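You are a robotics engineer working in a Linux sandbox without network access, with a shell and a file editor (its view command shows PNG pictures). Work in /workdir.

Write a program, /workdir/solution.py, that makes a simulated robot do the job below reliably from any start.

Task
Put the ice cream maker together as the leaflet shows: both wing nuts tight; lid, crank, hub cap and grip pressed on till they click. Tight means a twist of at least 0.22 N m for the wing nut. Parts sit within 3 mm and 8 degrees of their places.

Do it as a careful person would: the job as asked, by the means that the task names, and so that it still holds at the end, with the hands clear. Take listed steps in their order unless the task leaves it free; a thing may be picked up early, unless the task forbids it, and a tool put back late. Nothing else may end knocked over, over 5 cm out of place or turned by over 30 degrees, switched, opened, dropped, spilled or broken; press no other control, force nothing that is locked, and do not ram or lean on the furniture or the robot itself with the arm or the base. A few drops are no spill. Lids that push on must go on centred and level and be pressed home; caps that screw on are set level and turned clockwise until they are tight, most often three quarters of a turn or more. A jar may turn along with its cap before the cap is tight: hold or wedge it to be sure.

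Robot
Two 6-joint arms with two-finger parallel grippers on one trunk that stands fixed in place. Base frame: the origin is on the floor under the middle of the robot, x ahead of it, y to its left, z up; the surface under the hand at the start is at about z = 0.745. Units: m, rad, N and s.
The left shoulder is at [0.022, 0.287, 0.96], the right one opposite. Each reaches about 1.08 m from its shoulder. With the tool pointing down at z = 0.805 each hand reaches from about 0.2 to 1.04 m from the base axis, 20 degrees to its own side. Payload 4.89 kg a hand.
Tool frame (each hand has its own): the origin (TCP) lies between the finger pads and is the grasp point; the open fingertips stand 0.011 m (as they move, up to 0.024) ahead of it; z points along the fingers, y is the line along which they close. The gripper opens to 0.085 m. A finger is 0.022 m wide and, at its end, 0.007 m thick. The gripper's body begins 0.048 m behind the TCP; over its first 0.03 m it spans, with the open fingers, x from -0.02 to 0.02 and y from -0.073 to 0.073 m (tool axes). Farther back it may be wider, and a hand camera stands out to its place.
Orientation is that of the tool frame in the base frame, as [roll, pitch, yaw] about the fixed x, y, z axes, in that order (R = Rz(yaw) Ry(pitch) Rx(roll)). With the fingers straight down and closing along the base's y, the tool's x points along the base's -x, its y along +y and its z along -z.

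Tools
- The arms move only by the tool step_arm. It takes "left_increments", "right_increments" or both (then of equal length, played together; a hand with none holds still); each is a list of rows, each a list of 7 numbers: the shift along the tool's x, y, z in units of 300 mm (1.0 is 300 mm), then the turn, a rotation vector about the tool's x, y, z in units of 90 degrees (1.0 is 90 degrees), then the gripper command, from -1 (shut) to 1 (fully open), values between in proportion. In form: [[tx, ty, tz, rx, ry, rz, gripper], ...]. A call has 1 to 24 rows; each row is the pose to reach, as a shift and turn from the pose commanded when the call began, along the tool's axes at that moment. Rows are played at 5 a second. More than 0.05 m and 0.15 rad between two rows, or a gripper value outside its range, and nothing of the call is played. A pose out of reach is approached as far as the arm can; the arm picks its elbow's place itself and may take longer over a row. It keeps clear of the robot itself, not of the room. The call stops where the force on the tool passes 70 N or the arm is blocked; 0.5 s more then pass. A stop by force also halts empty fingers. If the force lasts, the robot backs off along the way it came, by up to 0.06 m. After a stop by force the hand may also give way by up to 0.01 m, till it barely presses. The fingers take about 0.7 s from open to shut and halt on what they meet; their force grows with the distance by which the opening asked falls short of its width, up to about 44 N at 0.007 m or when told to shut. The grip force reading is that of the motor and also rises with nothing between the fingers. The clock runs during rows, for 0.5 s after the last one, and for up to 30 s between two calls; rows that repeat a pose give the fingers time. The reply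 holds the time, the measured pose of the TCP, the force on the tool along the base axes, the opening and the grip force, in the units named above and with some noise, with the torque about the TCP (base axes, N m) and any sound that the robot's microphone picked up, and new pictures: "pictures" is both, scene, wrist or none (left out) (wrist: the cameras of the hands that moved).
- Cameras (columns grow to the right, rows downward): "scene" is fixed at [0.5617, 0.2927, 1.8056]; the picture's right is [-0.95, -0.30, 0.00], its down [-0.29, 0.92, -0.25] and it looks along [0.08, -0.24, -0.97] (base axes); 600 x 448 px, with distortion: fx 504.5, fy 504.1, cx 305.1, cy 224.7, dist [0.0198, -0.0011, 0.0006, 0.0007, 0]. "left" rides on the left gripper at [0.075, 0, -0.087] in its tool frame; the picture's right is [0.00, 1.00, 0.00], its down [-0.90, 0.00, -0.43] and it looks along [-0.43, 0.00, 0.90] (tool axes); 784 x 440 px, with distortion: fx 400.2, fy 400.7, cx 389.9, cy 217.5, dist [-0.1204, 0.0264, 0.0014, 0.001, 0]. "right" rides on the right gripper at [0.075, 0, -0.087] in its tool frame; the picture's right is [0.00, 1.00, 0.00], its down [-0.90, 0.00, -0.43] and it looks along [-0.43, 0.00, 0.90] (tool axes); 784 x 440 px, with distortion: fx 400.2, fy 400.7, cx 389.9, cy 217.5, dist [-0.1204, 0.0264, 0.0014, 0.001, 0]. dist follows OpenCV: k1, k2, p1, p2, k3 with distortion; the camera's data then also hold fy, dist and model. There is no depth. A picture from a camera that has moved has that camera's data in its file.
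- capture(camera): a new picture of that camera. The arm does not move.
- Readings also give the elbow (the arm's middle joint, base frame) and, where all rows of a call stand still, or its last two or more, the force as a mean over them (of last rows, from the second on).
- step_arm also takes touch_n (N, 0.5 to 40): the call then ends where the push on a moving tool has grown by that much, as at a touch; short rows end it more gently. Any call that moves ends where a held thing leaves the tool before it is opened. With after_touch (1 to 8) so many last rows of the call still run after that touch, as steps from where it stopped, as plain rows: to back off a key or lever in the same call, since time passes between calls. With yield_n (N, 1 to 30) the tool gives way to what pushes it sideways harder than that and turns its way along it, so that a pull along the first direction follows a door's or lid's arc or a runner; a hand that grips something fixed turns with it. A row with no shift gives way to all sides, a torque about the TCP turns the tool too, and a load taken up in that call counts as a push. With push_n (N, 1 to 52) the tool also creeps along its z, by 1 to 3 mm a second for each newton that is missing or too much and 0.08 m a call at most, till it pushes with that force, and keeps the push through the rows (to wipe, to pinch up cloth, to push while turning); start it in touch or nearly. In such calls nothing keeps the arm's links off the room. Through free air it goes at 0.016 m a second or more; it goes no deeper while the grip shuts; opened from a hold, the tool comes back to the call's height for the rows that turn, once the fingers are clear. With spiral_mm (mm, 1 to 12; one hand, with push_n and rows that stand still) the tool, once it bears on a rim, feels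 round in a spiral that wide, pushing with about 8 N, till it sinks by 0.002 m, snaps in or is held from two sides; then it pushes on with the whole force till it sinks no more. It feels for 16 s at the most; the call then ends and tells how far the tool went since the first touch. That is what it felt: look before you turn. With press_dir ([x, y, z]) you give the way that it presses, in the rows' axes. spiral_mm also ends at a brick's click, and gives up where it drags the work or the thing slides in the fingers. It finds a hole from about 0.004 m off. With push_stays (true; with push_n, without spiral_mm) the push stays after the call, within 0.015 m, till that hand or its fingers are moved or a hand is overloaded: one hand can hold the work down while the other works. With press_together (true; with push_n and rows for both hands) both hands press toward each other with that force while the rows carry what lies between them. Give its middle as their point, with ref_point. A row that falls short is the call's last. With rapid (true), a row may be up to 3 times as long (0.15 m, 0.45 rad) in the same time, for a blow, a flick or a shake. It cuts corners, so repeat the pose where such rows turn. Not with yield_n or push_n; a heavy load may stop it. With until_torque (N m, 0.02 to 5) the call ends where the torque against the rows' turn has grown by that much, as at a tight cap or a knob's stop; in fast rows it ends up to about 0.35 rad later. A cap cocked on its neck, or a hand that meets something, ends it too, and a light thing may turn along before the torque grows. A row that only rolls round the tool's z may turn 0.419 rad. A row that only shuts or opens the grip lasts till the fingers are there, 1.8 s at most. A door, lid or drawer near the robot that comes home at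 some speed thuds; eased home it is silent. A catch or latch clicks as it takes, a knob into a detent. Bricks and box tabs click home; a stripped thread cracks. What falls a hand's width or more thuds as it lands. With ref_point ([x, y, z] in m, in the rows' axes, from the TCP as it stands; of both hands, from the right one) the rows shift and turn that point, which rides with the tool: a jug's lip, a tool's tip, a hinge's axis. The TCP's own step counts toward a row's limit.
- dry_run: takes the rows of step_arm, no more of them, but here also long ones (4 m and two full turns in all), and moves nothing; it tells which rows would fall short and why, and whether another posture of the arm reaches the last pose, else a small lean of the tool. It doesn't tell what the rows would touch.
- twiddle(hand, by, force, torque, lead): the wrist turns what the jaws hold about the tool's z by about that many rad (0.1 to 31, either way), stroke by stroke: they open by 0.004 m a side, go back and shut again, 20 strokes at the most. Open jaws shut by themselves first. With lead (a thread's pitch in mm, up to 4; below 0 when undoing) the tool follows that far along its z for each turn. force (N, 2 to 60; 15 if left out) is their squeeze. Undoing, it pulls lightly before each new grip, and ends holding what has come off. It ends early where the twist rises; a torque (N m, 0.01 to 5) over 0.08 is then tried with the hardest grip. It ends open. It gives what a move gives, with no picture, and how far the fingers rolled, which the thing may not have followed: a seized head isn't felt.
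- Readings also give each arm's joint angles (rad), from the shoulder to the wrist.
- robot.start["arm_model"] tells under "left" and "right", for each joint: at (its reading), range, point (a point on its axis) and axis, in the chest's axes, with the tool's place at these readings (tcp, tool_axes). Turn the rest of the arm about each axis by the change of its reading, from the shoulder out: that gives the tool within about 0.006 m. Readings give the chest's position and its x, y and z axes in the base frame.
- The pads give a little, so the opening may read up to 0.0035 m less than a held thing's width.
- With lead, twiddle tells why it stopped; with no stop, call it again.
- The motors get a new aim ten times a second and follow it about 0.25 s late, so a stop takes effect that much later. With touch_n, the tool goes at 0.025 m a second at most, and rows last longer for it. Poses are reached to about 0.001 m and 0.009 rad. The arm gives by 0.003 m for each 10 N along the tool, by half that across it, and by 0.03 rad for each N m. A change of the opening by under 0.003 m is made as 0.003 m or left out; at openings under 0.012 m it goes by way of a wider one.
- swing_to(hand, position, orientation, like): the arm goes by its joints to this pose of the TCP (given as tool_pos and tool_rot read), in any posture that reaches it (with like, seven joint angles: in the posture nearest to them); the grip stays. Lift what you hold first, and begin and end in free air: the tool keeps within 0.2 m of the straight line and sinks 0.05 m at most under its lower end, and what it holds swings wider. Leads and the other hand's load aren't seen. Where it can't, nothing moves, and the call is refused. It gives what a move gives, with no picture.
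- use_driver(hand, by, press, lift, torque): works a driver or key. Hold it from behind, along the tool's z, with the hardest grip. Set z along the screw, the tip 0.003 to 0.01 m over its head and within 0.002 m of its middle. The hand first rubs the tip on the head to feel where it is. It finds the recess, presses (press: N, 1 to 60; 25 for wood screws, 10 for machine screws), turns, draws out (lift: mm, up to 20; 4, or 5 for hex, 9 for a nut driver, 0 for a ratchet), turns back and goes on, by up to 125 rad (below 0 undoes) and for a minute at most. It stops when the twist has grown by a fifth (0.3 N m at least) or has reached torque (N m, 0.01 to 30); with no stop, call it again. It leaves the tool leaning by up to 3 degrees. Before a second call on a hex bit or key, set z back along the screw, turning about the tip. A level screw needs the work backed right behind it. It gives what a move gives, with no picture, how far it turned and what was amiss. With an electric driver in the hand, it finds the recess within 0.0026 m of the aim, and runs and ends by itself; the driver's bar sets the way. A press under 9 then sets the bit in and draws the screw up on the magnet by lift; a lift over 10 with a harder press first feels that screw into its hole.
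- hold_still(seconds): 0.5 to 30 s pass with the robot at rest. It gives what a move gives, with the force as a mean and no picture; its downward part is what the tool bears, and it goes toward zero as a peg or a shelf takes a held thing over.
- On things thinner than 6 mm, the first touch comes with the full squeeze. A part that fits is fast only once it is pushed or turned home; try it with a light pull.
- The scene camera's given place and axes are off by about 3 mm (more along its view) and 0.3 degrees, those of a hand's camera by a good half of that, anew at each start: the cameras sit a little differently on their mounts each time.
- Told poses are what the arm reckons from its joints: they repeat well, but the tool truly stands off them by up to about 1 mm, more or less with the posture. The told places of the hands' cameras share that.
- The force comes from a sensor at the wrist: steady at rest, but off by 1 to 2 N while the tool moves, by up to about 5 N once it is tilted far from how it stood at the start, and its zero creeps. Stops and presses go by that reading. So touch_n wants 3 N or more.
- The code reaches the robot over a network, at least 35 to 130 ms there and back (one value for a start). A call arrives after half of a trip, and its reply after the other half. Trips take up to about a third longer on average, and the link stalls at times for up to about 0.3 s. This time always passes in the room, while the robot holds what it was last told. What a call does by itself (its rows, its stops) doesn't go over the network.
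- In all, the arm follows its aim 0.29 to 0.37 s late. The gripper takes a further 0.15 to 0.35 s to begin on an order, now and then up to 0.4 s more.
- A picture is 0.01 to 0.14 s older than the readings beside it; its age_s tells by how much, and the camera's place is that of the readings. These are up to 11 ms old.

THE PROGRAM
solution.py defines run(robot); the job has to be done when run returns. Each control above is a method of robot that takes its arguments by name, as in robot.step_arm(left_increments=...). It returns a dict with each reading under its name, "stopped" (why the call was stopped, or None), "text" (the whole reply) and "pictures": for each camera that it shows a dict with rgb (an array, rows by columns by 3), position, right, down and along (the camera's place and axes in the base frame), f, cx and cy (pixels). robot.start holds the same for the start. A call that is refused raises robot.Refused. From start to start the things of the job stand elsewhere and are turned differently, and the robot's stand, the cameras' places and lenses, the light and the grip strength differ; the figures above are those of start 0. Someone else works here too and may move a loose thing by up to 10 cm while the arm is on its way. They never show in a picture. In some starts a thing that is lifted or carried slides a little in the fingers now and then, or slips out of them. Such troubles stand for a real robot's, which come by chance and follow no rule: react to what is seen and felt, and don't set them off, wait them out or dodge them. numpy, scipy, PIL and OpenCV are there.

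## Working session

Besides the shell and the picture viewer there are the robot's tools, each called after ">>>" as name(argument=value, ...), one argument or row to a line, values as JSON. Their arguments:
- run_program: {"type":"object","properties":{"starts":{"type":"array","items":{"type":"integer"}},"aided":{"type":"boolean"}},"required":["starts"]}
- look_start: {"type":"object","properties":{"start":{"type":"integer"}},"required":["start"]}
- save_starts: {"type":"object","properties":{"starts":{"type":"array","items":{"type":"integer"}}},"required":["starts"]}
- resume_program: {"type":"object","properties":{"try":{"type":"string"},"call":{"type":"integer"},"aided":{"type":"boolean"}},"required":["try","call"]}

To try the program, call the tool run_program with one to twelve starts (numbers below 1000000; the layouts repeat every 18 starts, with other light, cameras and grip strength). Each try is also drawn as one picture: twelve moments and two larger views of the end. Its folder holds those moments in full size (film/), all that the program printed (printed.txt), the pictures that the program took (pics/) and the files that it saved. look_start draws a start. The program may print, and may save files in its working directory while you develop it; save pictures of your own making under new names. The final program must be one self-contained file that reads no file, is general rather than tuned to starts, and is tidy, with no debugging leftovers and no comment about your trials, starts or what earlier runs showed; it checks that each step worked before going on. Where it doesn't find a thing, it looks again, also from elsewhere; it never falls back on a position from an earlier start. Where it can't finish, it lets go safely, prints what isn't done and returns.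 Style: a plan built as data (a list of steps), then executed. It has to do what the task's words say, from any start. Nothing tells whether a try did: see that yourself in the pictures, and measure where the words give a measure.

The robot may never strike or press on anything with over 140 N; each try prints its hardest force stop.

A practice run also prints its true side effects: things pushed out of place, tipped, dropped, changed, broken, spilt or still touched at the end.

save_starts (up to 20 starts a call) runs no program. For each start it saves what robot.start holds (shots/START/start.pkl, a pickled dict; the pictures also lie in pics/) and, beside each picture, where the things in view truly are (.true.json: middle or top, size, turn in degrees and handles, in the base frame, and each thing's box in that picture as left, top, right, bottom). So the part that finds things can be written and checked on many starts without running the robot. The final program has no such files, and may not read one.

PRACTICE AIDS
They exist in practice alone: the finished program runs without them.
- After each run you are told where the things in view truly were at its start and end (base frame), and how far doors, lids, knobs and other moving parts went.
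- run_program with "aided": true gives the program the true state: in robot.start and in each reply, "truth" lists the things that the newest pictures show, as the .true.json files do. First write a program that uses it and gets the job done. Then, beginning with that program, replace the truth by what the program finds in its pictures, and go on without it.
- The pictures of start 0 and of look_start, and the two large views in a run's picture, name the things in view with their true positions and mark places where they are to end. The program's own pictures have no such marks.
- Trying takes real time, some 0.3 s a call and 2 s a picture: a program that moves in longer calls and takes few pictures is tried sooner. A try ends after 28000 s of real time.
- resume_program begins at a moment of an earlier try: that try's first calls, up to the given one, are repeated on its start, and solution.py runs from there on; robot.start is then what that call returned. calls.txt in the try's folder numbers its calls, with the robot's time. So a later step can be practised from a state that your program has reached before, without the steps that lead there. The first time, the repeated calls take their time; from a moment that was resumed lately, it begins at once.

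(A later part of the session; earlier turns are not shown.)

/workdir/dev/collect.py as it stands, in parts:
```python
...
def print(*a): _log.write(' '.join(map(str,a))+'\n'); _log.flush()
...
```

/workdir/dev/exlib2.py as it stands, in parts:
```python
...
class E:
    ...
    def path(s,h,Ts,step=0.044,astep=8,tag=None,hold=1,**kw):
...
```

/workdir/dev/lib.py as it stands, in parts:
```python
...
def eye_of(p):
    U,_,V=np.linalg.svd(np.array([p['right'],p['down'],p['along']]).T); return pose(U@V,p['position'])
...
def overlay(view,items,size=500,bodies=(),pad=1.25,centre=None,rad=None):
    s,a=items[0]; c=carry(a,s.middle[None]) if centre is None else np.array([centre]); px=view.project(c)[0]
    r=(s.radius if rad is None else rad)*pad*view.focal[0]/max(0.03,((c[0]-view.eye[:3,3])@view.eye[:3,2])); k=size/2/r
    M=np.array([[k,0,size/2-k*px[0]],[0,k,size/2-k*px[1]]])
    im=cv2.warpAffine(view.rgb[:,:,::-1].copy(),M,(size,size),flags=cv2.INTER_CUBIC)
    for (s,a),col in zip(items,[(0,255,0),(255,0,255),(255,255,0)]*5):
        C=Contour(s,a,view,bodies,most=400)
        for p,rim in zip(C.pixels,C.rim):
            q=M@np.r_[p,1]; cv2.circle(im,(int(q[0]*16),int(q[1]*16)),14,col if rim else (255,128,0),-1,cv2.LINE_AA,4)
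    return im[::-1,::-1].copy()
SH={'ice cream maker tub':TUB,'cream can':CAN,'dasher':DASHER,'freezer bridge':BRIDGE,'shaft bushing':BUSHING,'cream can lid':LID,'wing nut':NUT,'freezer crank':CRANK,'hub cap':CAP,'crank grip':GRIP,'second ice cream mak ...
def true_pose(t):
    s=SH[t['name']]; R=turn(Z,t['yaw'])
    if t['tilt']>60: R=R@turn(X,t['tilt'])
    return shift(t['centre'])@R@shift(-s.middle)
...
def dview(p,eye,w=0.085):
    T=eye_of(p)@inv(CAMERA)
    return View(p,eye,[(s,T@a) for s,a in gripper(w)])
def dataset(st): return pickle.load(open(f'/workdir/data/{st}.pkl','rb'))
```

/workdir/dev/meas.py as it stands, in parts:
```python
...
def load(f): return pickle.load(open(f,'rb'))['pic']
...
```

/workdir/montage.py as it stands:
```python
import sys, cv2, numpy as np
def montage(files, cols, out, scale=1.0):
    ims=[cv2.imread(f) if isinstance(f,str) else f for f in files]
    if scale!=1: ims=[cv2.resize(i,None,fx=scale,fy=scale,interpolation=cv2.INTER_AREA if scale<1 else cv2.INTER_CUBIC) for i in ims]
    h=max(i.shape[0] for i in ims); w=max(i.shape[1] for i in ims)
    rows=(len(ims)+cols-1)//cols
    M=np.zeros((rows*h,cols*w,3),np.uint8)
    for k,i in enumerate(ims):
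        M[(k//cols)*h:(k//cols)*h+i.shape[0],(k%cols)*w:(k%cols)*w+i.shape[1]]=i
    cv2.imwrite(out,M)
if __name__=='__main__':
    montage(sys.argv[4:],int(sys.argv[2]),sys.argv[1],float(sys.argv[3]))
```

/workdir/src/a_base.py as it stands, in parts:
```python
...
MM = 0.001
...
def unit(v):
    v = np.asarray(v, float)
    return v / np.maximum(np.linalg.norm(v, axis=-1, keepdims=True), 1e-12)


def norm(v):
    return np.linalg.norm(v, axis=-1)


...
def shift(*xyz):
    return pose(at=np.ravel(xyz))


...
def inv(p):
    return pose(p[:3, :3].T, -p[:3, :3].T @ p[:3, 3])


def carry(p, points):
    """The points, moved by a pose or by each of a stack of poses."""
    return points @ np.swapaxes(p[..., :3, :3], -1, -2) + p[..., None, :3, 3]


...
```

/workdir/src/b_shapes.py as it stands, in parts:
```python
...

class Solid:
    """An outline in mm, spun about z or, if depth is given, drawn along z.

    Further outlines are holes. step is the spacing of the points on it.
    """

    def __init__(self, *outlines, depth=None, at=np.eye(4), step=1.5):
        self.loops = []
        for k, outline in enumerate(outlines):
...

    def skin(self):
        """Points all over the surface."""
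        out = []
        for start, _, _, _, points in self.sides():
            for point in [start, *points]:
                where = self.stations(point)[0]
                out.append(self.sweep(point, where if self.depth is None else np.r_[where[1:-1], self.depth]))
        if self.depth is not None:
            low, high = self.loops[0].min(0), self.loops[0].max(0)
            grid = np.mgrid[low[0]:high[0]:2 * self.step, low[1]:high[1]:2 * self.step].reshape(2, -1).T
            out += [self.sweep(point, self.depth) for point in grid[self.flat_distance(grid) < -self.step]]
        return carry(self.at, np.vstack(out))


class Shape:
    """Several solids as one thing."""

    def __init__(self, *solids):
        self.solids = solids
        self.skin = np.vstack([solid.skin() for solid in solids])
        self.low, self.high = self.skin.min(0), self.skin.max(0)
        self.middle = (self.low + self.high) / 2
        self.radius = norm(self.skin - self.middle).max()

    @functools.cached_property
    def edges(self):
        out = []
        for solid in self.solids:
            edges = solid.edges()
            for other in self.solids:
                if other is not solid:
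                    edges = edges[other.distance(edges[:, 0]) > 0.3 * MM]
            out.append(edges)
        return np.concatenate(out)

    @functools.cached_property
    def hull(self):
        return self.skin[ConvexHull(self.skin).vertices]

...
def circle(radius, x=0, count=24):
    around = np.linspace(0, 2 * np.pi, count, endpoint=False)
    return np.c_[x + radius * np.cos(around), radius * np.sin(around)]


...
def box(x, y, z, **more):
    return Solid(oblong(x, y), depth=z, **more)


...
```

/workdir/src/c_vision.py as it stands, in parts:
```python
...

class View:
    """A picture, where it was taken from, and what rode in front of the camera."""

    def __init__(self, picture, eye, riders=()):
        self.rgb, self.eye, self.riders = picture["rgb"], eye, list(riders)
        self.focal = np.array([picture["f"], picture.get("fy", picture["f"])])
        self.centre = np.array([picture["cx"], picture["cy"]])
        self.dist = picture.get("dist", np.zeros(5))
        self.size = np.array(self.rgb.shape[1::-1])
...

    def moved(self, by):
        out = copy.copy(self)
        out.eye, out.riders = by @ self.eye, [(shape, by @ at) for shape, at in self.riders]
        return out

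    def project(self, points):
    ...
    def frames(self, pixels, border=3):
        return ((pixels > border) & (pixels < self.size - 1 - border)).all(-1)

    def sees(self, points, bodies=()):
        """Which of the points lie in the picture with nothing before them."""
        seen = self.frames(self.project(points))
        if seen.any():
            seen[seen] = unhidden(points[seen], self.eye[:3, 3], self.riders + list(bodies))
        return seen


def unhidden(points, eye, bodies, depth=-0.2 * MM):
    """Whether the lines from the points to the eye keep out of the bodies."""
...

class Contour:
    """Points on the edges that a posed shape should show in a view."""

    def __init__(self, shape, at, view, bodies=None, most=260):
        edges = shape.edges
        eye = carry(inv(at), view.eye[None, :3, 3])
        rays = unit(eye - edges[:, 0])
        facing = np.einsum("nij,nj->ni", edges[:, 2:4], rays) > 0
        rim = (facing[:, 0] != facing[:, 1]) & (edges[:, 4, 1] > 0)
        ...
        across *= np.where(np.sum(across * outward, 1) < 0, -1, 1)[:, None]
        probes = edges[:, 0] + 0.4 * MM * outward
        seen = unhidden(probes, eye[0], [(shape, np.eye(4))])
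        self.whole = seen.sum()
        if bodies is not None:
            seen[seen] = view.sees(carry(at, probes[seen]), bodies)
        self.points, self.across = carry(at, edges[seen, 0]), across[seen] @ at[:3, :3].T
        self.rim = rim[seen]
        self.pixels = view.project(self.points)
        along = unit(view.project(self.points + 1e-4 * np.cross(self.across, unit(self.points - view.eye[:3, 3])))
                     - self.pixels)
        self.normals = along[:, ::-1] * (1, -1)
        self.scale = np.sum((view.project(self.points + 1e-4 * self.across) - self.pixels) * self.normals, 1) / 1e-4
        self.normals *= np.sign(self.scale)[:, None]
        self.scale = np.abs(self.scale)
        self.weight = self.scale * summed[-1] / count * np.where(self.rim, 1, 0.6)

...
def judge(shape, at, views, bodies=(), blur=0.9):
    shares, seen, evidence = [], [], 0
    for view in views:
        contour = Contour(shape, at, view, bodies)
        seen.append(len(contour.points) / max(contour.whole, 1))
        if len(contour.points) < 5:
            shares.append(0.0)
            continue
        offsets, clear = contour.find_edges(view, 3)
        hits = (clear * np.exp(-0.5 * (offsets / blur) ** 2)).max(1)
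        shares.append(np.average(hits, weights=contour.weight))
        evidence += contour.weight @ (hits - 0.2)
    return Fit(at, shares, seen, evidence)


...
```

View /workdir/v/a.png

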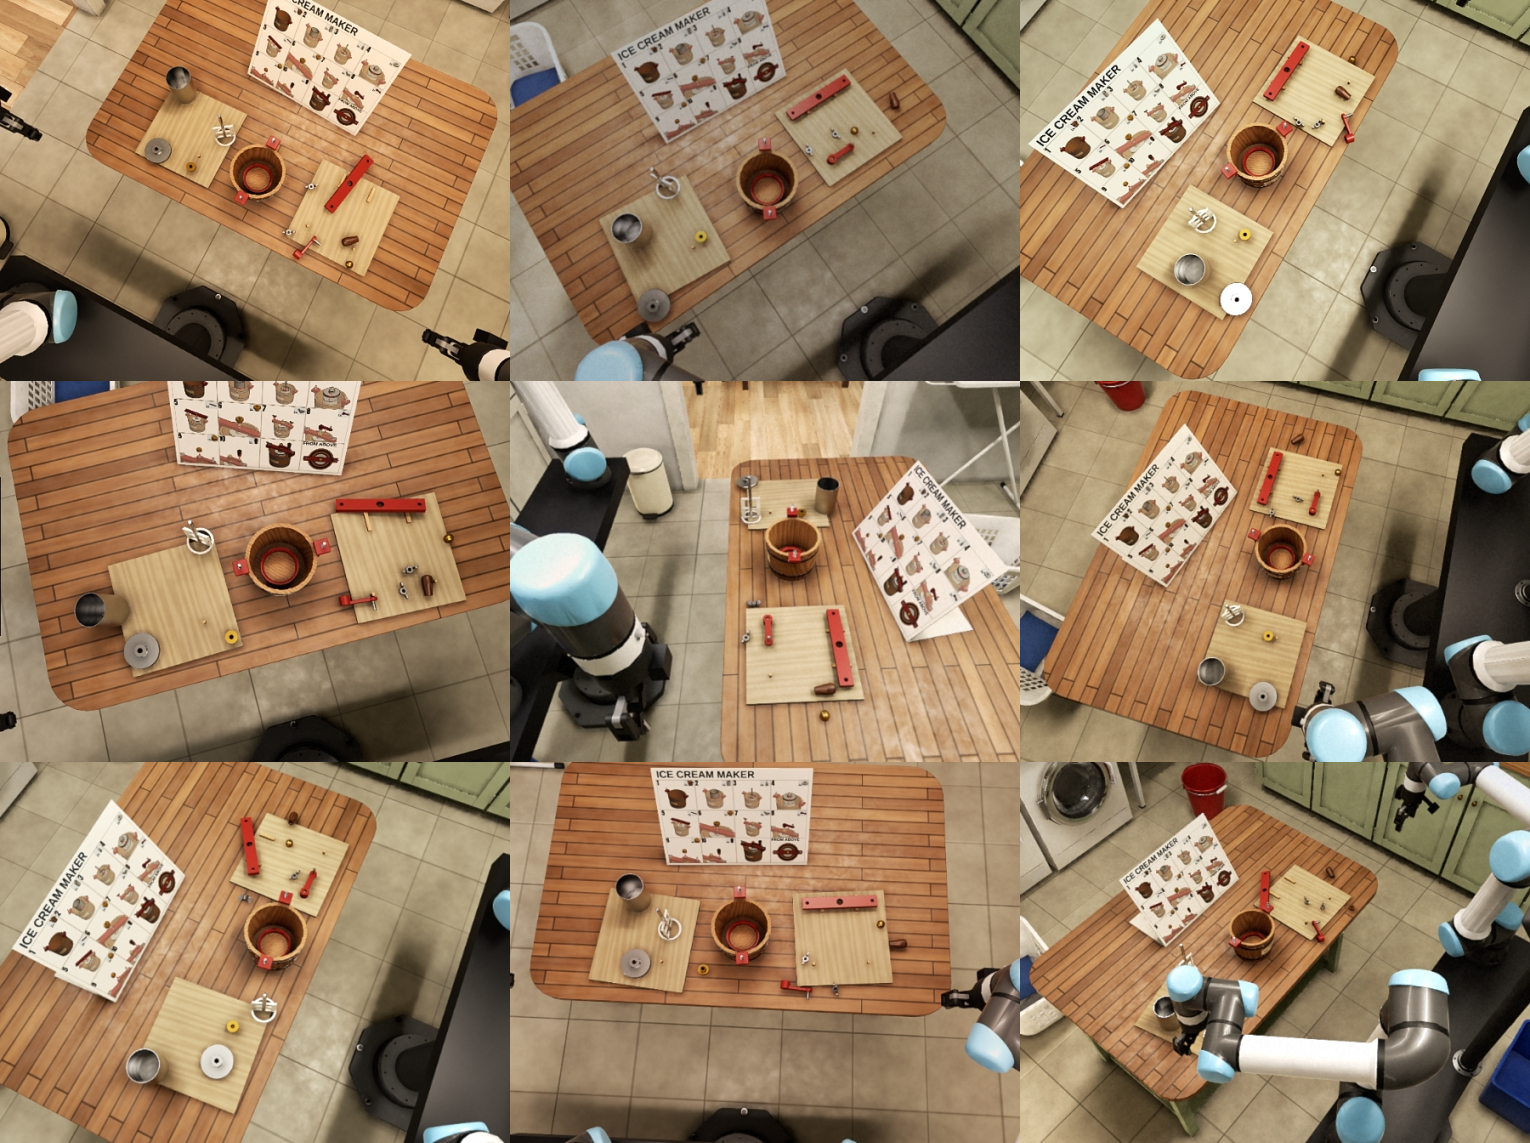

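View /workdir/v/b.png

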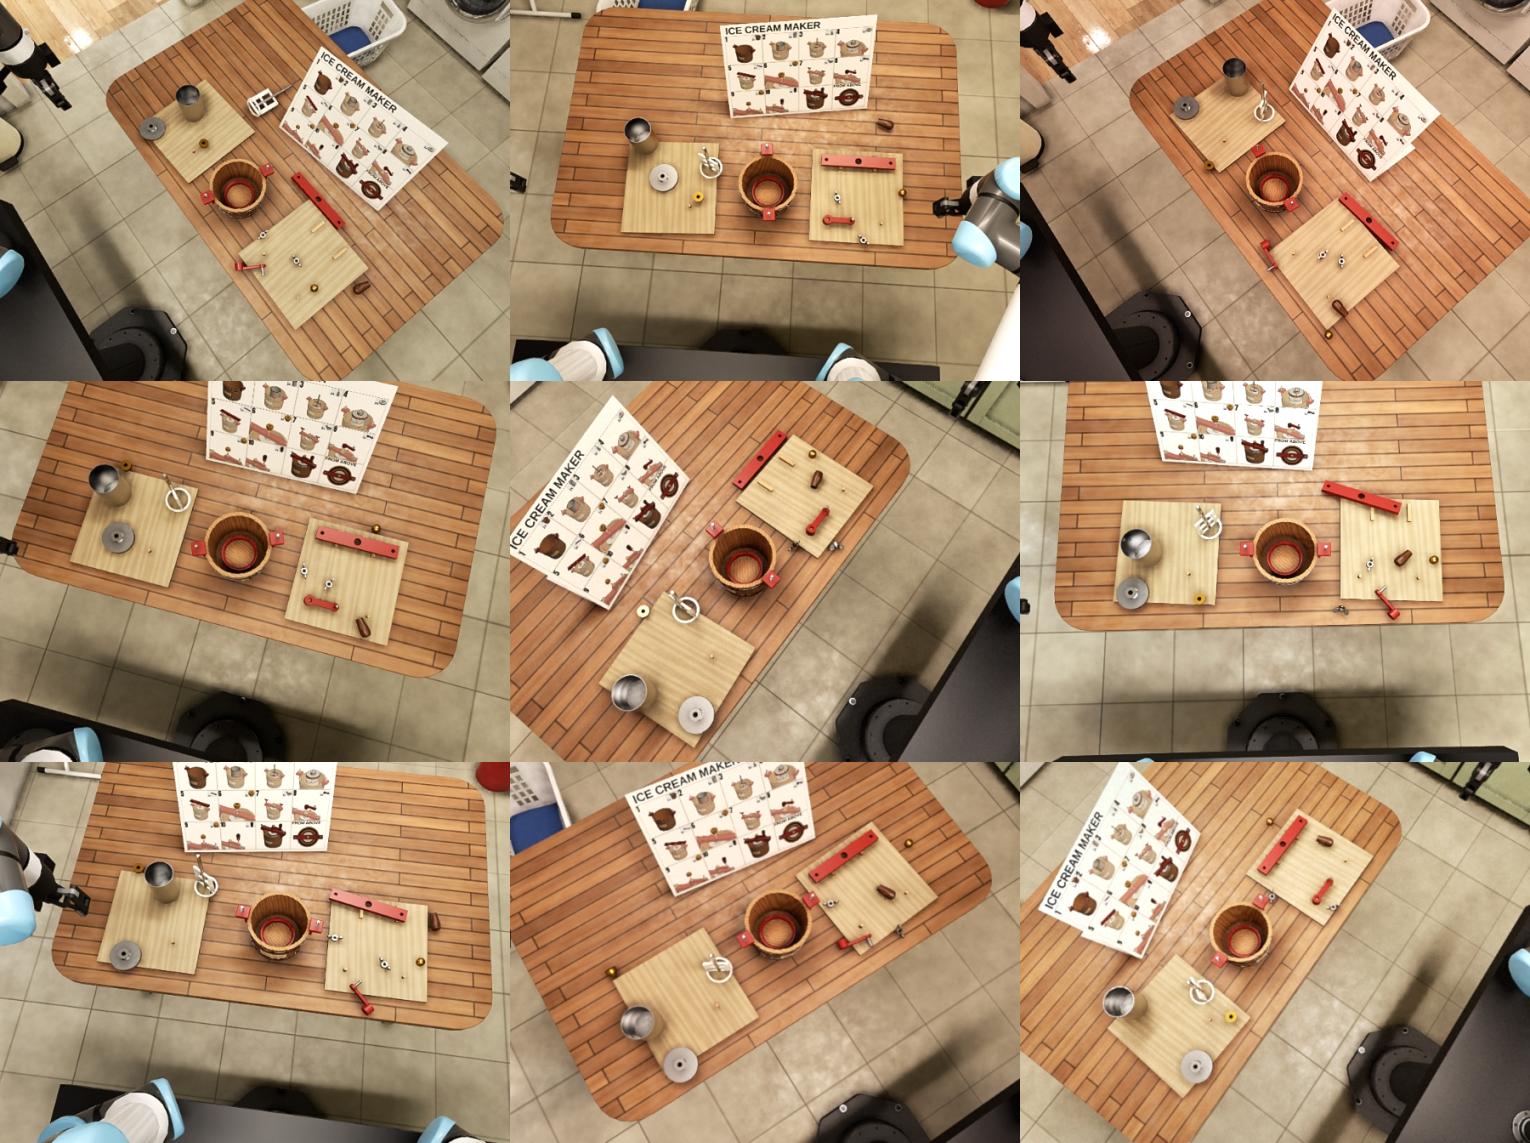

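```bash
cd /workdir; cat > dev/c1.py <<'E'
from lib import *
def sil(v,s,a,er=1):
    m=np.zeros(v.rgb.shape[:2],np.uint8)
    for so in s.solids:
        p=v.project(carry(a,so.skin()[::3]))
        if not v.frames(p).any(): continue
        cv2.fillConvexPoly(m,cv2.convexHull(np.int32(p)),1)
    return cv2.erode(m,np.ones((2*er+1,)*2))>0 if er>=0 else cv2.dilate(m,np.ones((-2*er+1,)*2))>0
out={}
rng=np.random.default_rng(0)
for st in range(18,36):
    d=dataset(st); T=d['truth']
    for h in('left','right'):
        vs=[dview(p,e) for p,e in d['survey'][h]]
        px=np.vstack([v.rgb[::3,::3].reshape(-1,3) for v in vs[1:]]).astype(float)+8
        L=np.log(px); a=L[:,0]-L[:,1]
        ref=np.median(L[(a>0.28)&(a<0.75)&(px[:,0]>70)],0)
        print(st,h,np.exp(ref).round(),[np.exp(np.median(np.log(q+8.)[(np.log((q[:,0]+8.)/(q[:,1]+8.))>0.28)&(q[:,0]>62)],0)).round()[0] for q in [v.rgb[::3,::3].reshape(-1,3) for v in vs]])
        for v in vs:
            I=np.log(cv2.GaussianBlur(np.float32(v.rgb),(0,0),0.7)+8)-ref
            used=np.zeros(I.shape[:2],bool)
            for s,a in v.riders: used|=sil(v,s,a,-4)
            grip=used.copy()
            for k,t in T.items():
                if 'board' in k or 'leaflet' in k: continue
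                s=SH[t['name']]; a=true_pose(t)
                if (t['tilt']<4 and k!='dasher') or k=='crank grip':
                    m=sil(v,s,a,2 if k!='crank grip' else 4)&~grip
                    if m.sum()>10: q=I[m]; out.setdefault(t['name'],[]).append(q[rng.integers(len(q),size=60)])
                used|=sil(v,s,a,-8)
            for k,t in T.items():
                if 'board' in k:
                    m=sil(v,SH[k],true_pose(t),4)&~used; used|=sil(v,SH[k],true_pose(t),-4)
                    if m.sum()>10: q=I[m]; out.setdefault('board',[]).append(q[rng.integers(len(q),size=60)])
            q=I[~used]; out.setdefault('rest',[]).append(q[rng.integers(len(q),size=100)])
out={k:np.vstack(v) for k,v in out.items()}
pickle.dump(out,open('/tmp/col.pkl','wb'))
ims=[]
for k,q in out.items():
    im=np.full((600,300,3),255,np.uint8)
    a,b,l=q[:,0]-q[:,1],q[:,1]-q[:,2],q.mean(1)
    for g in np.arange(-1,2,0.5):
        cv2.line(im,(int(100+g*120),0),(int(100+g*120),600),(200,200,200) if g else (0,0,0),1)
        cv2.line(im,(0,int(200-g*120)),(300,int(200-g*120)),(200,200,200) if g else (0,0,0),1)
        cv2.line(im,(0,int(420+g*80)),(300,int(420+g*80)),(200,200,200) if g else (0,0,0),1)
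    col=np.clip(np.exp(q+np.log([190,125,80]))-8,0,230)[:,::-1]
    for x,y,z,c in zip(a,b,l,col):
        cv2.circle(im,(int(100+x*120),int(200-y*120)),1,c.tolist(),-1); cv2.circle(im,(int(100+x*120),int(420-z*80)),1,c.tolist(),-1)
    cv2.putText(im,k,(5,15),0,0.5,(0,0,0)); ims.append(im)
montage(ims,6,'v/a.png',0.9)
E
cd dev && cd .. && PYTHONPATH=dev python dev/c1.py
```

```text
Traceback (most recent call last):
  File "/workdir/dev/c1.py", line 1, in <module>
    from lib import *
  File "/workdir/dev/lib.py", line 4, in <module>
    for _f in sorted(glob.glob('/workdir/src/[a-z]_*.py')): exec(compile(open(_f).read(),_f,'exec'))
                                                            ~~~~^^^^^^^^^^^^^^^^^^^^^^^^^^^^^^^^^^^^
  File "/workdir/src/a_base.py", line 13, in <module>
    import cv2
ModuleNotFoundError: No module named 'cv2'
```

View /workdir/v/a.png

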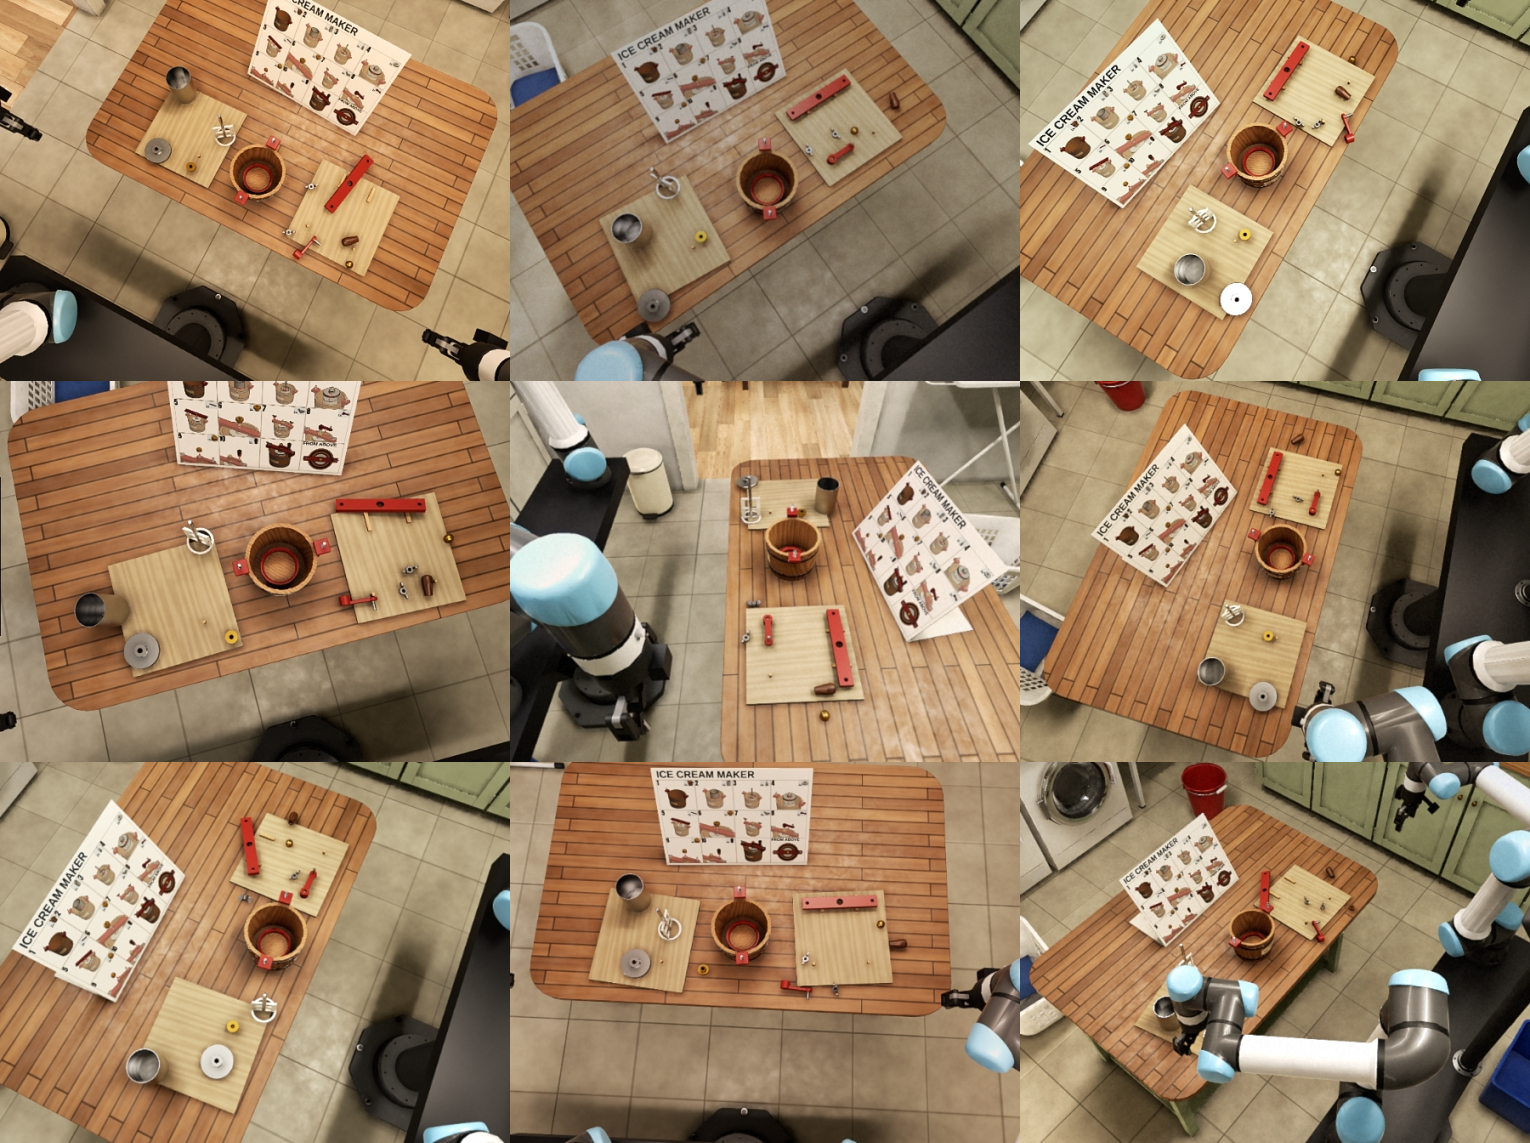

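```bash
cd /workdir; python dev/c1.py
```

```text
18 left [173. 117.  73.] [np.float64(171.0), np.float64(176.0), np.float64(170.0)]
18 right [181. 123.  75.] [np.float64(191.0), np.float64(182.0), np.float64(181.0)]
19 left [194. 129.  85.] [np.float64(198.0), np.float64(201.0), np.float64(188.0)]
19 right [187. 133.  89.] [np.float64(166.0), np.float64(189.0), np.float64(186.0)]
20 left [162. 103.  62.] [np.float64(176.0), np.float64(161.0), np.float64(159.0)]
20 right [201. 139.  88.] [np.float64(194.0), np.float64(213.0), np.float64(195.0)]
21 left [141.  95.  63.] [np.float64(140.0), np.float64(136.0), np.float64(145.0)]
21 right [157. 107.  70.] [np.float64(154.0), np.float64(151.0), np.float64(161.0)]
22 left [158. 112.  78.] [np.float64(144.0), np.float64(157.0), np.float64(158.0)]
22 right [124.  86.  59.] [np.float64(125.0), np.float64(123.0), np.float64(126.0)]
23 left [160. 108.  69.] [np.float64(161.0), np.float64(159.0), np.float64(161.0)]
23 right [179. 121.  77.] [np.float64(168.0), np.float64(187.0), np.float64(174.0)]
24 left [189. 128.  84.] [np.float64(176.0), np.float64(180.0), np.float64(198.0)]
24 right [204. 141.  92.] [np.float64(195.0), np.float64(200.0), np.float64(205.0)]
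25 left [153. 100.  64.] [np.float64(153.0), np.float64(145.0), np.float64(160.0)]
25 right [194. 125.  81.] [np.float64(204.0), np.float64(188.0), np.float64(199.0)]
26 left [167. 110.  66.] [np.float64(161.0), np.float64(173.0), np.float64(161.0)]
26 right [169. 109.  67.] [np.float64(179.0), np.float64(166.0), np.float64(171.0)]
27 left [162. 111.  74.] [np.float64(168.0), np.float64(170.0), np.float64(157.0)]
27 right [182. 125.  81.] [np.float64(168.0), np.float64(180.0), np.float64(183.0)]
28 left [173. 117.  74.] [np.float64(164.0), np.float64(164.0), np.float64(181.0)]
28 right [168. 115.  71.] [np.float64(159.0), np.float64(166.0), np.float64(171.0)]
29 left [164. 108.  70.] [np.float64(172.0), np.float64(157.0), np.float64(167.0)]
29 right [180. 113.  71.] [np.float64(183.0), np.float64(178.0), np.float64(181.0)]
30 left [155. 106.  66.] [np.float64(157.0), np.float64(157.0), np.float64(154.0)]
30 right [184. 122.  78.] [np.float64(178.0), np.float64(180.0), np.float64(188.0)]
31 left [151. 103.  70.] [np.float64(151.0), np.float64(153.0), np.float64(149.0)]
31 right [173. 111.  74.] [np.float64(176.0), np.float64(175.0), np.float64(171.0)]
32 left [186. 127.  84.] [np.float64(184.0), np.float64(180.0), np.float64(191.0)]
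32 right [165. 114.  75.] [np.float64(158.0), np.float64(159.0), np.float64(170.0)]
33 left [171. 120.  80.] [np.float64(163.0), np.float64(157.0), np.float64(186.0)]
33 right [175. 126.  86.] [np.float64(160.0), np.float64(170.0), np.float64(182.0)]
34 left [149. 100.  66.] [np.float64(141.0), np.float64(149.0), np.float64(149.0)]
34 right [163. 109.  73.] [np.float64(159.0), np.float64(165.0), np.float64(161.0)]
35 left [209. 142.  94.] [np.float64(222.0), np.float64(200.0), np.float64(211.0)]
35 right [193. 135.  90.] [np.float64(186.0), np.float64(187.0), np.float64(199.0)]
```

View /workdir/v/a.png

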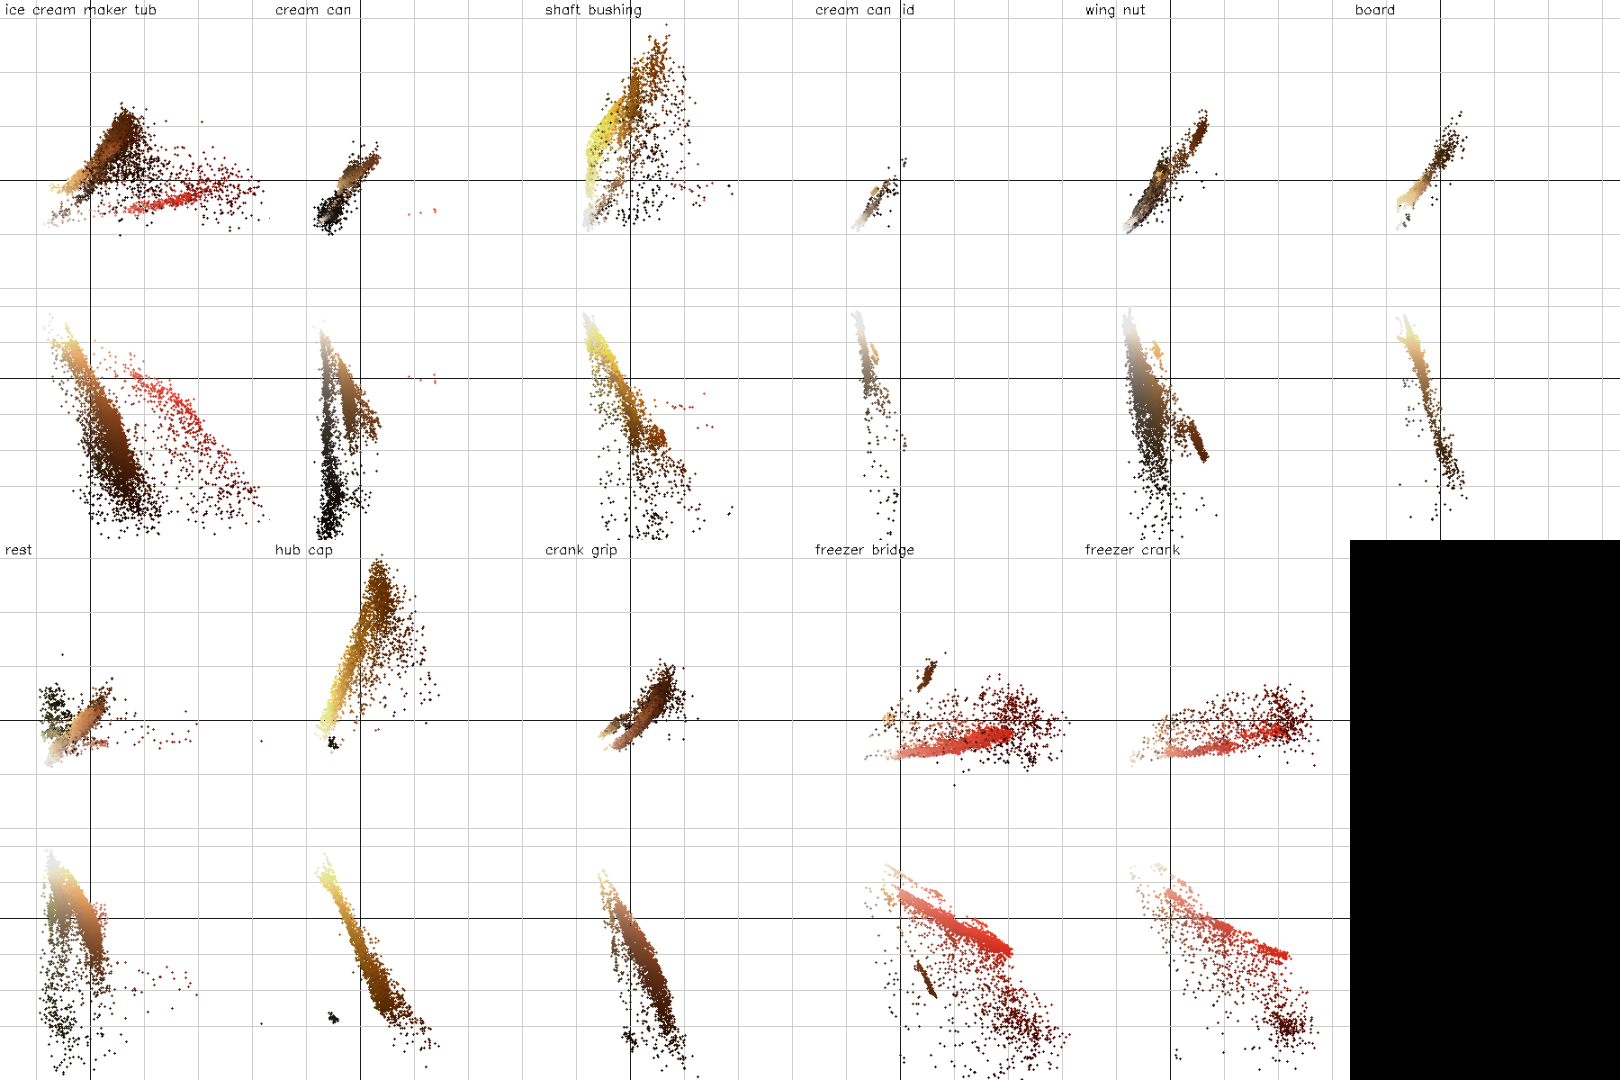

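```bash
cd /workdir; cat > dev/c2.py <<'E'
from lib import *
def sil(v,s,a,er=1):
    m=np.zeros(v.rgb.shape[:2],np.uint8)
    for so in s.solids:
        p=v.project(carry(a,so.skin()[::3]))
        if not v.frames(p).any(): continue
        cv2.fillConvexPoly(m,cv2.convexHull(np.int32(p)),1)
    return cv2.erode(m,np.ones((2*er+1,)*2))>0 if er>=0 else cv2.dilate(m,np.ones((-2*er+1,)*2))>0
out={}
rng=np.random.default_rng(0)
STD=np.log([172,117,75.]); STD-=STD.mean()
for st in range(18,36):
    d=dataset(st); T=d['truth']
    P={k:(SH[t['name']],true_pose(t)) for k,t in T.items() if 'leaflet' not in k}
    for h in('left','right'):
        vs=[dview(p,e) for p,e in d['survey'][h]]
        px=np.vstack([v.rgb[::3,::3].reshape(-1,3) for v in vs[1:]]).astype(float)+8
        L=np.log(px); a=L[:,0]-L[:,1]
        ref=np.median(L[(a>0.28)&(a<0.75)&(px[:,0]>70)],0); ref=(ref-ref.mean()-STD)*0
        for v in vs+[dview(p,e) for k,(hh,l) in d['close'].items() if hh==h for p,e in l[:1]]:
            I=np.log(cv2.GaussianBlur(np.float32(v.rgb),(0,0),0.7)+8)-ref
            S={k:sil(v,s,a,-6) for k,(s,a) in P.items() if 'board' not in k}
            for k in S:
                if T[k]['tilt']>4: 
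                    m=np.zeros(I.shape[:2],np.uint8); s,a=P[k]; c=np.array(T[k]['centre']); z=(c-v.eye[:3,3])@v.eye[:3,2]
                    if z>0.05: cv2.circle(m,np.int32(v.project(c)).tolist(),int(s.radius*1.2*400/z),1,-1)
                    S[k]=m>0
            grip=np.any([sil(v,s,a,-6) for s,a in v.riders],0)
            cnt=np.sum(list(S.values()),0)+grip
            def add(k,m,n=60):
                if m.sum()>10: q=I[m]; out.setdefault(k,[]).append(q[rng.integers(len(q),size=n)])
            for k in S:
                t=T[k]; s,a=P[k]
                if (t['tilt']<4 and k!='dasher'): add(t['name'],sil(v,s,a,2)&(cnt==1))
                if k=='crank grip':
                    m=np.zeros(I.shape[:2],np.uint8); c=np.array(t['centre']); z=(c-v.eye[:3,3])@v.eye[:3,2]
                    if z>0.05: cv2.circle(m,np.int32(v.project(c)).tolist(),int(0.008*400/z),1,-1); add(k,(m>0)&(cnt==1))
            used=cnt>0
            for k in P:
                if 'board' in k: add('board',sil(v,*P[k],5)&(cnt==0)); used|=sil(v,*P[k],-6)
            c=np.array(T['ice cream maker tub']['centre'])
            tb=Shape(box((-100,200),(-450,450),(-1,0),step=20)) if 'tb' not in dir() else tb
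            add('table',sil(v,tb,shift(c[0],c[1],0.745),3)&~used)
out={k:np.vstack(v) for k,v in out.items()}
pickle.dump(out,open('/tmp/col.pkl','wb'))
E
python dev/c2.py; cat > dev/c3.py <<'E'
from lib import *
from scipy.cluster.vq import kmeans2
out=pickle.load(open('/tmp/col.pkl','rb'))
A=np.array([[1/.05,-1/.05,0],[0,1/.06,-1/.06],[1/.6,1/.6,1/.6]])
for k,q in out.items():
    f=q@A.T; c,lab=kmeans2(f,9,seed=1,minit='++'); n=np.bincount(lab)/len(lab)
    rgb=np.exp(c@np.linalg.inv(A).T)-8; o=np.argsort(c[:,2])
    print(k,len(q),' '.join(f"{tuple(int(x) for x in rgb[i].round())}:{n[i]*100:.0f}".replace(' ','') for i in o))
E
python dev/c3.py
```

```text
ice cream maker tub 13740 (11,5,3):3 (32,10,3):10 (55,21,4):12 (45,23,9):12 (70,32,9):21 (113,23,15):5 (101,52,21):17 (102,61,35):9 (184,141,92):10
cream can 7380 (7,6,5):7 (19,14,9):5 (22,19,16):7 (57,39,19):6 (53,47,41):10 (86,51,23):6 (109,78,45):24 (134,103,67):23 (135,124,113):13
shaft bushing 5580 (5,2,1):3 (37,8,1):2 (32,15,5):4 (75,30,3):4 (114,64,9):13 (118,76,19):17 (200,154,51):22 (218,198,97):16 (229,223,194):19
cream can lid 3480 (6,5,3):1 (18,12,6):0 (59,39,19):1 (65,57,47):4 (83,64,44):2 (118,107,93):29 (162,151,138):27 (189,162,111):5 (227,223,217):31
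wing nut 12420 (13,8,5):3 (42,28,13):5 (64,36,15):2 (55,45,33):7 (86,62,35):14 (126,96,61):17 (112,95,78):14 (150,139,126):16 (219,214,207):20
board 24420 (16,10,6):0 (53,31,11):1 (79,54,29):2 (138,104,66):6 (166,133,88):14 (197,162,111):20 (200,171,122):27 (216,191,143):21 (217,203,164):9
table 18360 (14,9,5):0 (90,52,26):5 (98,66,44):6 (136,84,48):17 (148,98,63):16 (159,113,80):15 (181,120,72):17 (200,145,96):15 (185,147,111):10
hub cap 5700 (38,10,1):3 (68,28,4):9 (84,40,4):18 (98,52,4):18 (96,56,21):4 (118,71,12):16 (154,104,30):12 (197,156,68):11 (230,208,130):10
crank grip 6960 (4,3,2):2 (28,8,3):2 (47,18,5):5 (54,28,14):6 (69,32,12):13 (100,52,26):18 (101,58,36):18 (116,75,53):21 (150,111,88):16
freezer bridge 7260 (11,4,2):2 (37,4,2):5 (79,13,5):16 (84,51,30):2 (175,42,28):16 (178,53,39):13 (187,69,55):18 (197,92,77):16 (209,131,114):11
freezer crank 3480 (59,7,3):9 (85,16,6):9 (64,20,10):6 (90,53,32):5 (165,38,25):14 (178,53,40):16 (175,69,56):16 (189,101,87):14 (192,141,118):10
```

```bash
cd /workdir; python - <<'E'
import re
s=open('src/c_vision.py').read()
old=s[s.index('class Contour:'):s.index('        self.pixels = view.project(self.points)')]
new='''def outline(shape, eye, most):
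    """Evenly spaced points on the edges that a shape shows to an eye, all in the shape's frame.

    Gives the points, the way across each edge, points just clear of the surface, and the length each stands for.
    """
    edges = shape.edges
    rays = unit(eye - edges[:, 0])
    facing = np.einsum("nij,nj->ni", edges[:, 2:4], rays) > 0
    rim = (facing[:, 0] != facing[:, 1]) & (edges[:, 4, 1] > 0)
    keep = rim | (facing.all(1) & (edges[:, 4, 0] > 0))
    edges, rays, rim = edges[keep], rays[keep], rim[keep]
    across = np.cross(rays, edges[:, 1])
    summed = np.cumsum(norm(across))
    count = min(most, len(edges))
    picks = np.searchsorted(summed, (np.arange(count) + 0.5) * summed[-1] / count)
    edges, across, rim = edges[picks], unit(across[picks]), rim[picks]
    outward = unit(edges[:, 2] + edges[:, 3])
    across *= np.where(np.sum(across * outward, 1) < 0, -1, 1)[:, None]
    probes = edges[:, 0] + 0.4 * MM * outward
    seen = unhidden(probes, eye, [(shape, np.eye(4))])
    return edges[seen, 0], across[seen], probes[seen], summed[-1] / count * np.where(rim[seen], 1, 0.6)


class Contour:
    """The part of a posed shape's outline that is in sight in a view."""

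    def __init__(self, shape, at, view, bodies=(), most=260):
        points, across, probes, lengths = outline(shape, carry(inv(at), view.eye[None, :3, 3])[0], most)
        seen = view.sees(carry(at, probes), bodies)
        self.seen = seen.mean() if len(seen) else 0
        self.points, self.across = carry(at, points[seen]), across[seen] @ at[:3, :3].T
'''
s=s.replace(old,new)
s=s.replace("self.weight = self.scale * summed[-1] / count * np.where(self.rim, 1, 0.6)","self.weight = self.scale * lengths[seen]")
s=s.replace("seen.append(len(contour.points) / max(contour.whole, 1))","seen.append(contour.seen)")
old=s[s.index('class View:'):s.index('    def moved(')]
new='''PALETTE = {
    "table": [(90, 52, 26), (98, 66, 44), (120, 72, 38), (136, 84, 48), (148, 98, 63), (159, 113, 80), (165, 104, 60),
              (181, 120, 72), (200, 145, 96), (185, 147, 111), (222, 176, 130)],
    "board": [(100, 72, 42), (138, 104, 66), (166, 133, 88), (182, 152, 104), (197, 162, 111), (200, 171, 122),
              (216, 191, 143), (224, 207, 166)],
    "red": [(37, 4, 2), (59, 7, 3), (82, 14, 5), (120, 24, 14), (170, 40, 26), (178, 53, 39), (187, 69, 55),
            (197, 92, 77), (209, 131, 114), (215, 160, 145)],
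    "brass": [(68, 28, 4), (84, 40, 4), (98, 52, 4), (116, 70, 12), (154, 104, 30), (198, 155, 58), (218, 198, 97),
              (232, 215, 130)],
    "steel": [(8, 7, 6), (22, 19, 16), (42, 30, 17), (54, 46, 38), (84, 66, 44), (112, 95, 78), (118, 107, 93),
              (156, 145, 132), (190, 181, 170), (225, 221, 215), (245, 243, 238)],
    "walnut": [(32, 10, 3), (47, 18, 5), (54, 28, 14), (69, 32, 12), (84, 42, 22), (100, 52, 26), (101, 58, 36),
               (116, 75, 53), (140, 100, 80)],
}


@functools.lru_cache(maxsize=None)
def colour_chances():
    """For each colour of the palette, a table by red, green and blue of how likely a pixel has it."""
    def tone(rgb):
        red, green, blue = np.log(np.float32(rgb) + 8).T
        return np.c_[(red - green) / 0.05, (green - blue) / 0.06, (red + green + blue) / 0.6]

    tones = tone(np.mgrid[1.5:256:4, 1.5:256:4, 1.5:256:4].reshape(3, -1).T)
    near = {name: sum((1 + np.sum((tones - shade) ** 2, 1) / 8) ** -6 for shade in tone(shades))
            for name, shades in PALETTE.items()}
    total = sum(near.values())
    return {name: np.float32(value / total).reshape(64, 64, 64) for name, value in near.items()}


def slopes_of(rgb):
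    """The relative change of each colour per pixel, to the right and downward."""
    level = cv2.GaussianBlur(rgb, (0, 0), 5) + 25
    return [cv2.Scharr(rgb, -1, dx, 1 - dx) / (32 * level) for dx in (1, 0)]


class View:
    """A picture, where it was taken from, and what rode in front of the camera."""

    def __init__(self, picture, eye, riders=()):
        self.eye, self.riders = eye, list(riders)
        self.rgb = cv2.GaussianBlur(np.float32(picture["rgb"]), (0, 0), 0.7)
        self.slopes = slopes_of(self.rgb)
        self.focal = np.array([picture["f"], picture.get("fy", picture["f"])])
        self.centre = np.array([picture["cx"], picture["cy"]])
        self.dist = picture.get("dist", np.zeros(5))
        self.size = np.array(self.rgb.shape[1::-1])

    def colour(self, names):
        """How likely each pixel has one of these colours."""
        index = tuple(np.moveaxis(np.uint8(self.rgb) // 4, -1, 0))
        return sum(colour_chances()[name][index] for name in names)

    def cover(self, clouds):
        """The pixels that lie within any of these clouds of points."""
        out = np.zeros(self.size[::-1], np.uint8)
        for points in clouds:
            points = points[(points - self.eye[:3, 3]) @ self.eye[:3, 2] > 0.02]
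            if len(points):
                cv2.fillConvexPoly(out, cv2.convexHull(np.int32(self.project(points))), 1)
        return out

    def uncovered(self, bodies):
        clouds = [carry(at, solid.hull) for shape, at in self.riders + list(bodies) for solid in shape.solids]
        return np.float32(1 - cv2.dilate(self.cover(clouds), np.ones((7, 7))))

    def flatten(self, grid, *images):
        """Images of this view as they lie on a grid of points."""
        pixels = np.float32(self.project(grid))
        return [cv2.remap(image, pixels, None, cv2.INTER_LINEAR) for image in images]

'''
s=s.replace(old,new)
open('src/c_vision.py','w').write(s)

s=open('src/b_shapes.py').read()
s=s.replace('''    def skin(self):
        """Points all over the surface."""''','''    @functools.cached_property
    def hull(self):
        return corners_of(self.skin)

    @functools.cached_property
    def skin(self):
        """Points all over the surface."""''')
s=s.replace("[solid.skin() for solid in solids]","[solid.skin for solid in solids]")
s=s.replace("        return self.skin[ConvexHull(self.skin).vertices]","        return corners_of(self.skin)")
s=s.replace('''class Solid:''','''def corners_of(points):
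    return points[ConvexHull(points).vertices]


class Solid:''')
open('src/b_shapes.py','w').write(s)
s=open('dev/lib.py').read()
s=s.replace("cv2.warpAffine(view.rgb[:,:,::-1].copy()","cv2.warpAffine(np.uint8(view.rgb[:,:,::-1])")
s=s.replace("for p,rim in zip(C.pixels,C.rim):","for p in C.pixels:").replace("col if rim else (255,128,0)","col")
s+='''def survey_views(d,scene=True):
    vs=[dview(p,e) for h in('left','right') for p,e in d['survey'][h]]
    return vs+([View(d['scene'],eye_of(d['scene']))] if scene else [])
'''
open('dev/lib.py','w').write(s)
E
cat > /tmp/p.py <<'E'
import sys; sys.path.insert(0,'/workdir/dev')
from lib import *
COL={'table':(60,60,60),'board':(140,140,140),'red':(0,0,255),'brass':(0,255,255),'steel':(255,128,0),'walnut':(0,200,0)}
ims=[]
t=time.time(); colour_chances(); print(time.time()-t)
for st,k in((22,4),(31,1),(35,4),(21,4)):
    v=survey_views(dataset(st))[k]
    ims.append(np.uint8(v.rgb[:,:,::-1])); m=v.uncovered([])
    ims.append(np.uint8(sum(v.colour([n])[...,None]*c for n,c in COL.items())*m[...,None]))
montage(ims,2,'/workdir/v/a.png',0.9)
E
python /tmp/p.py
```

```text
0.2930872440338135
```

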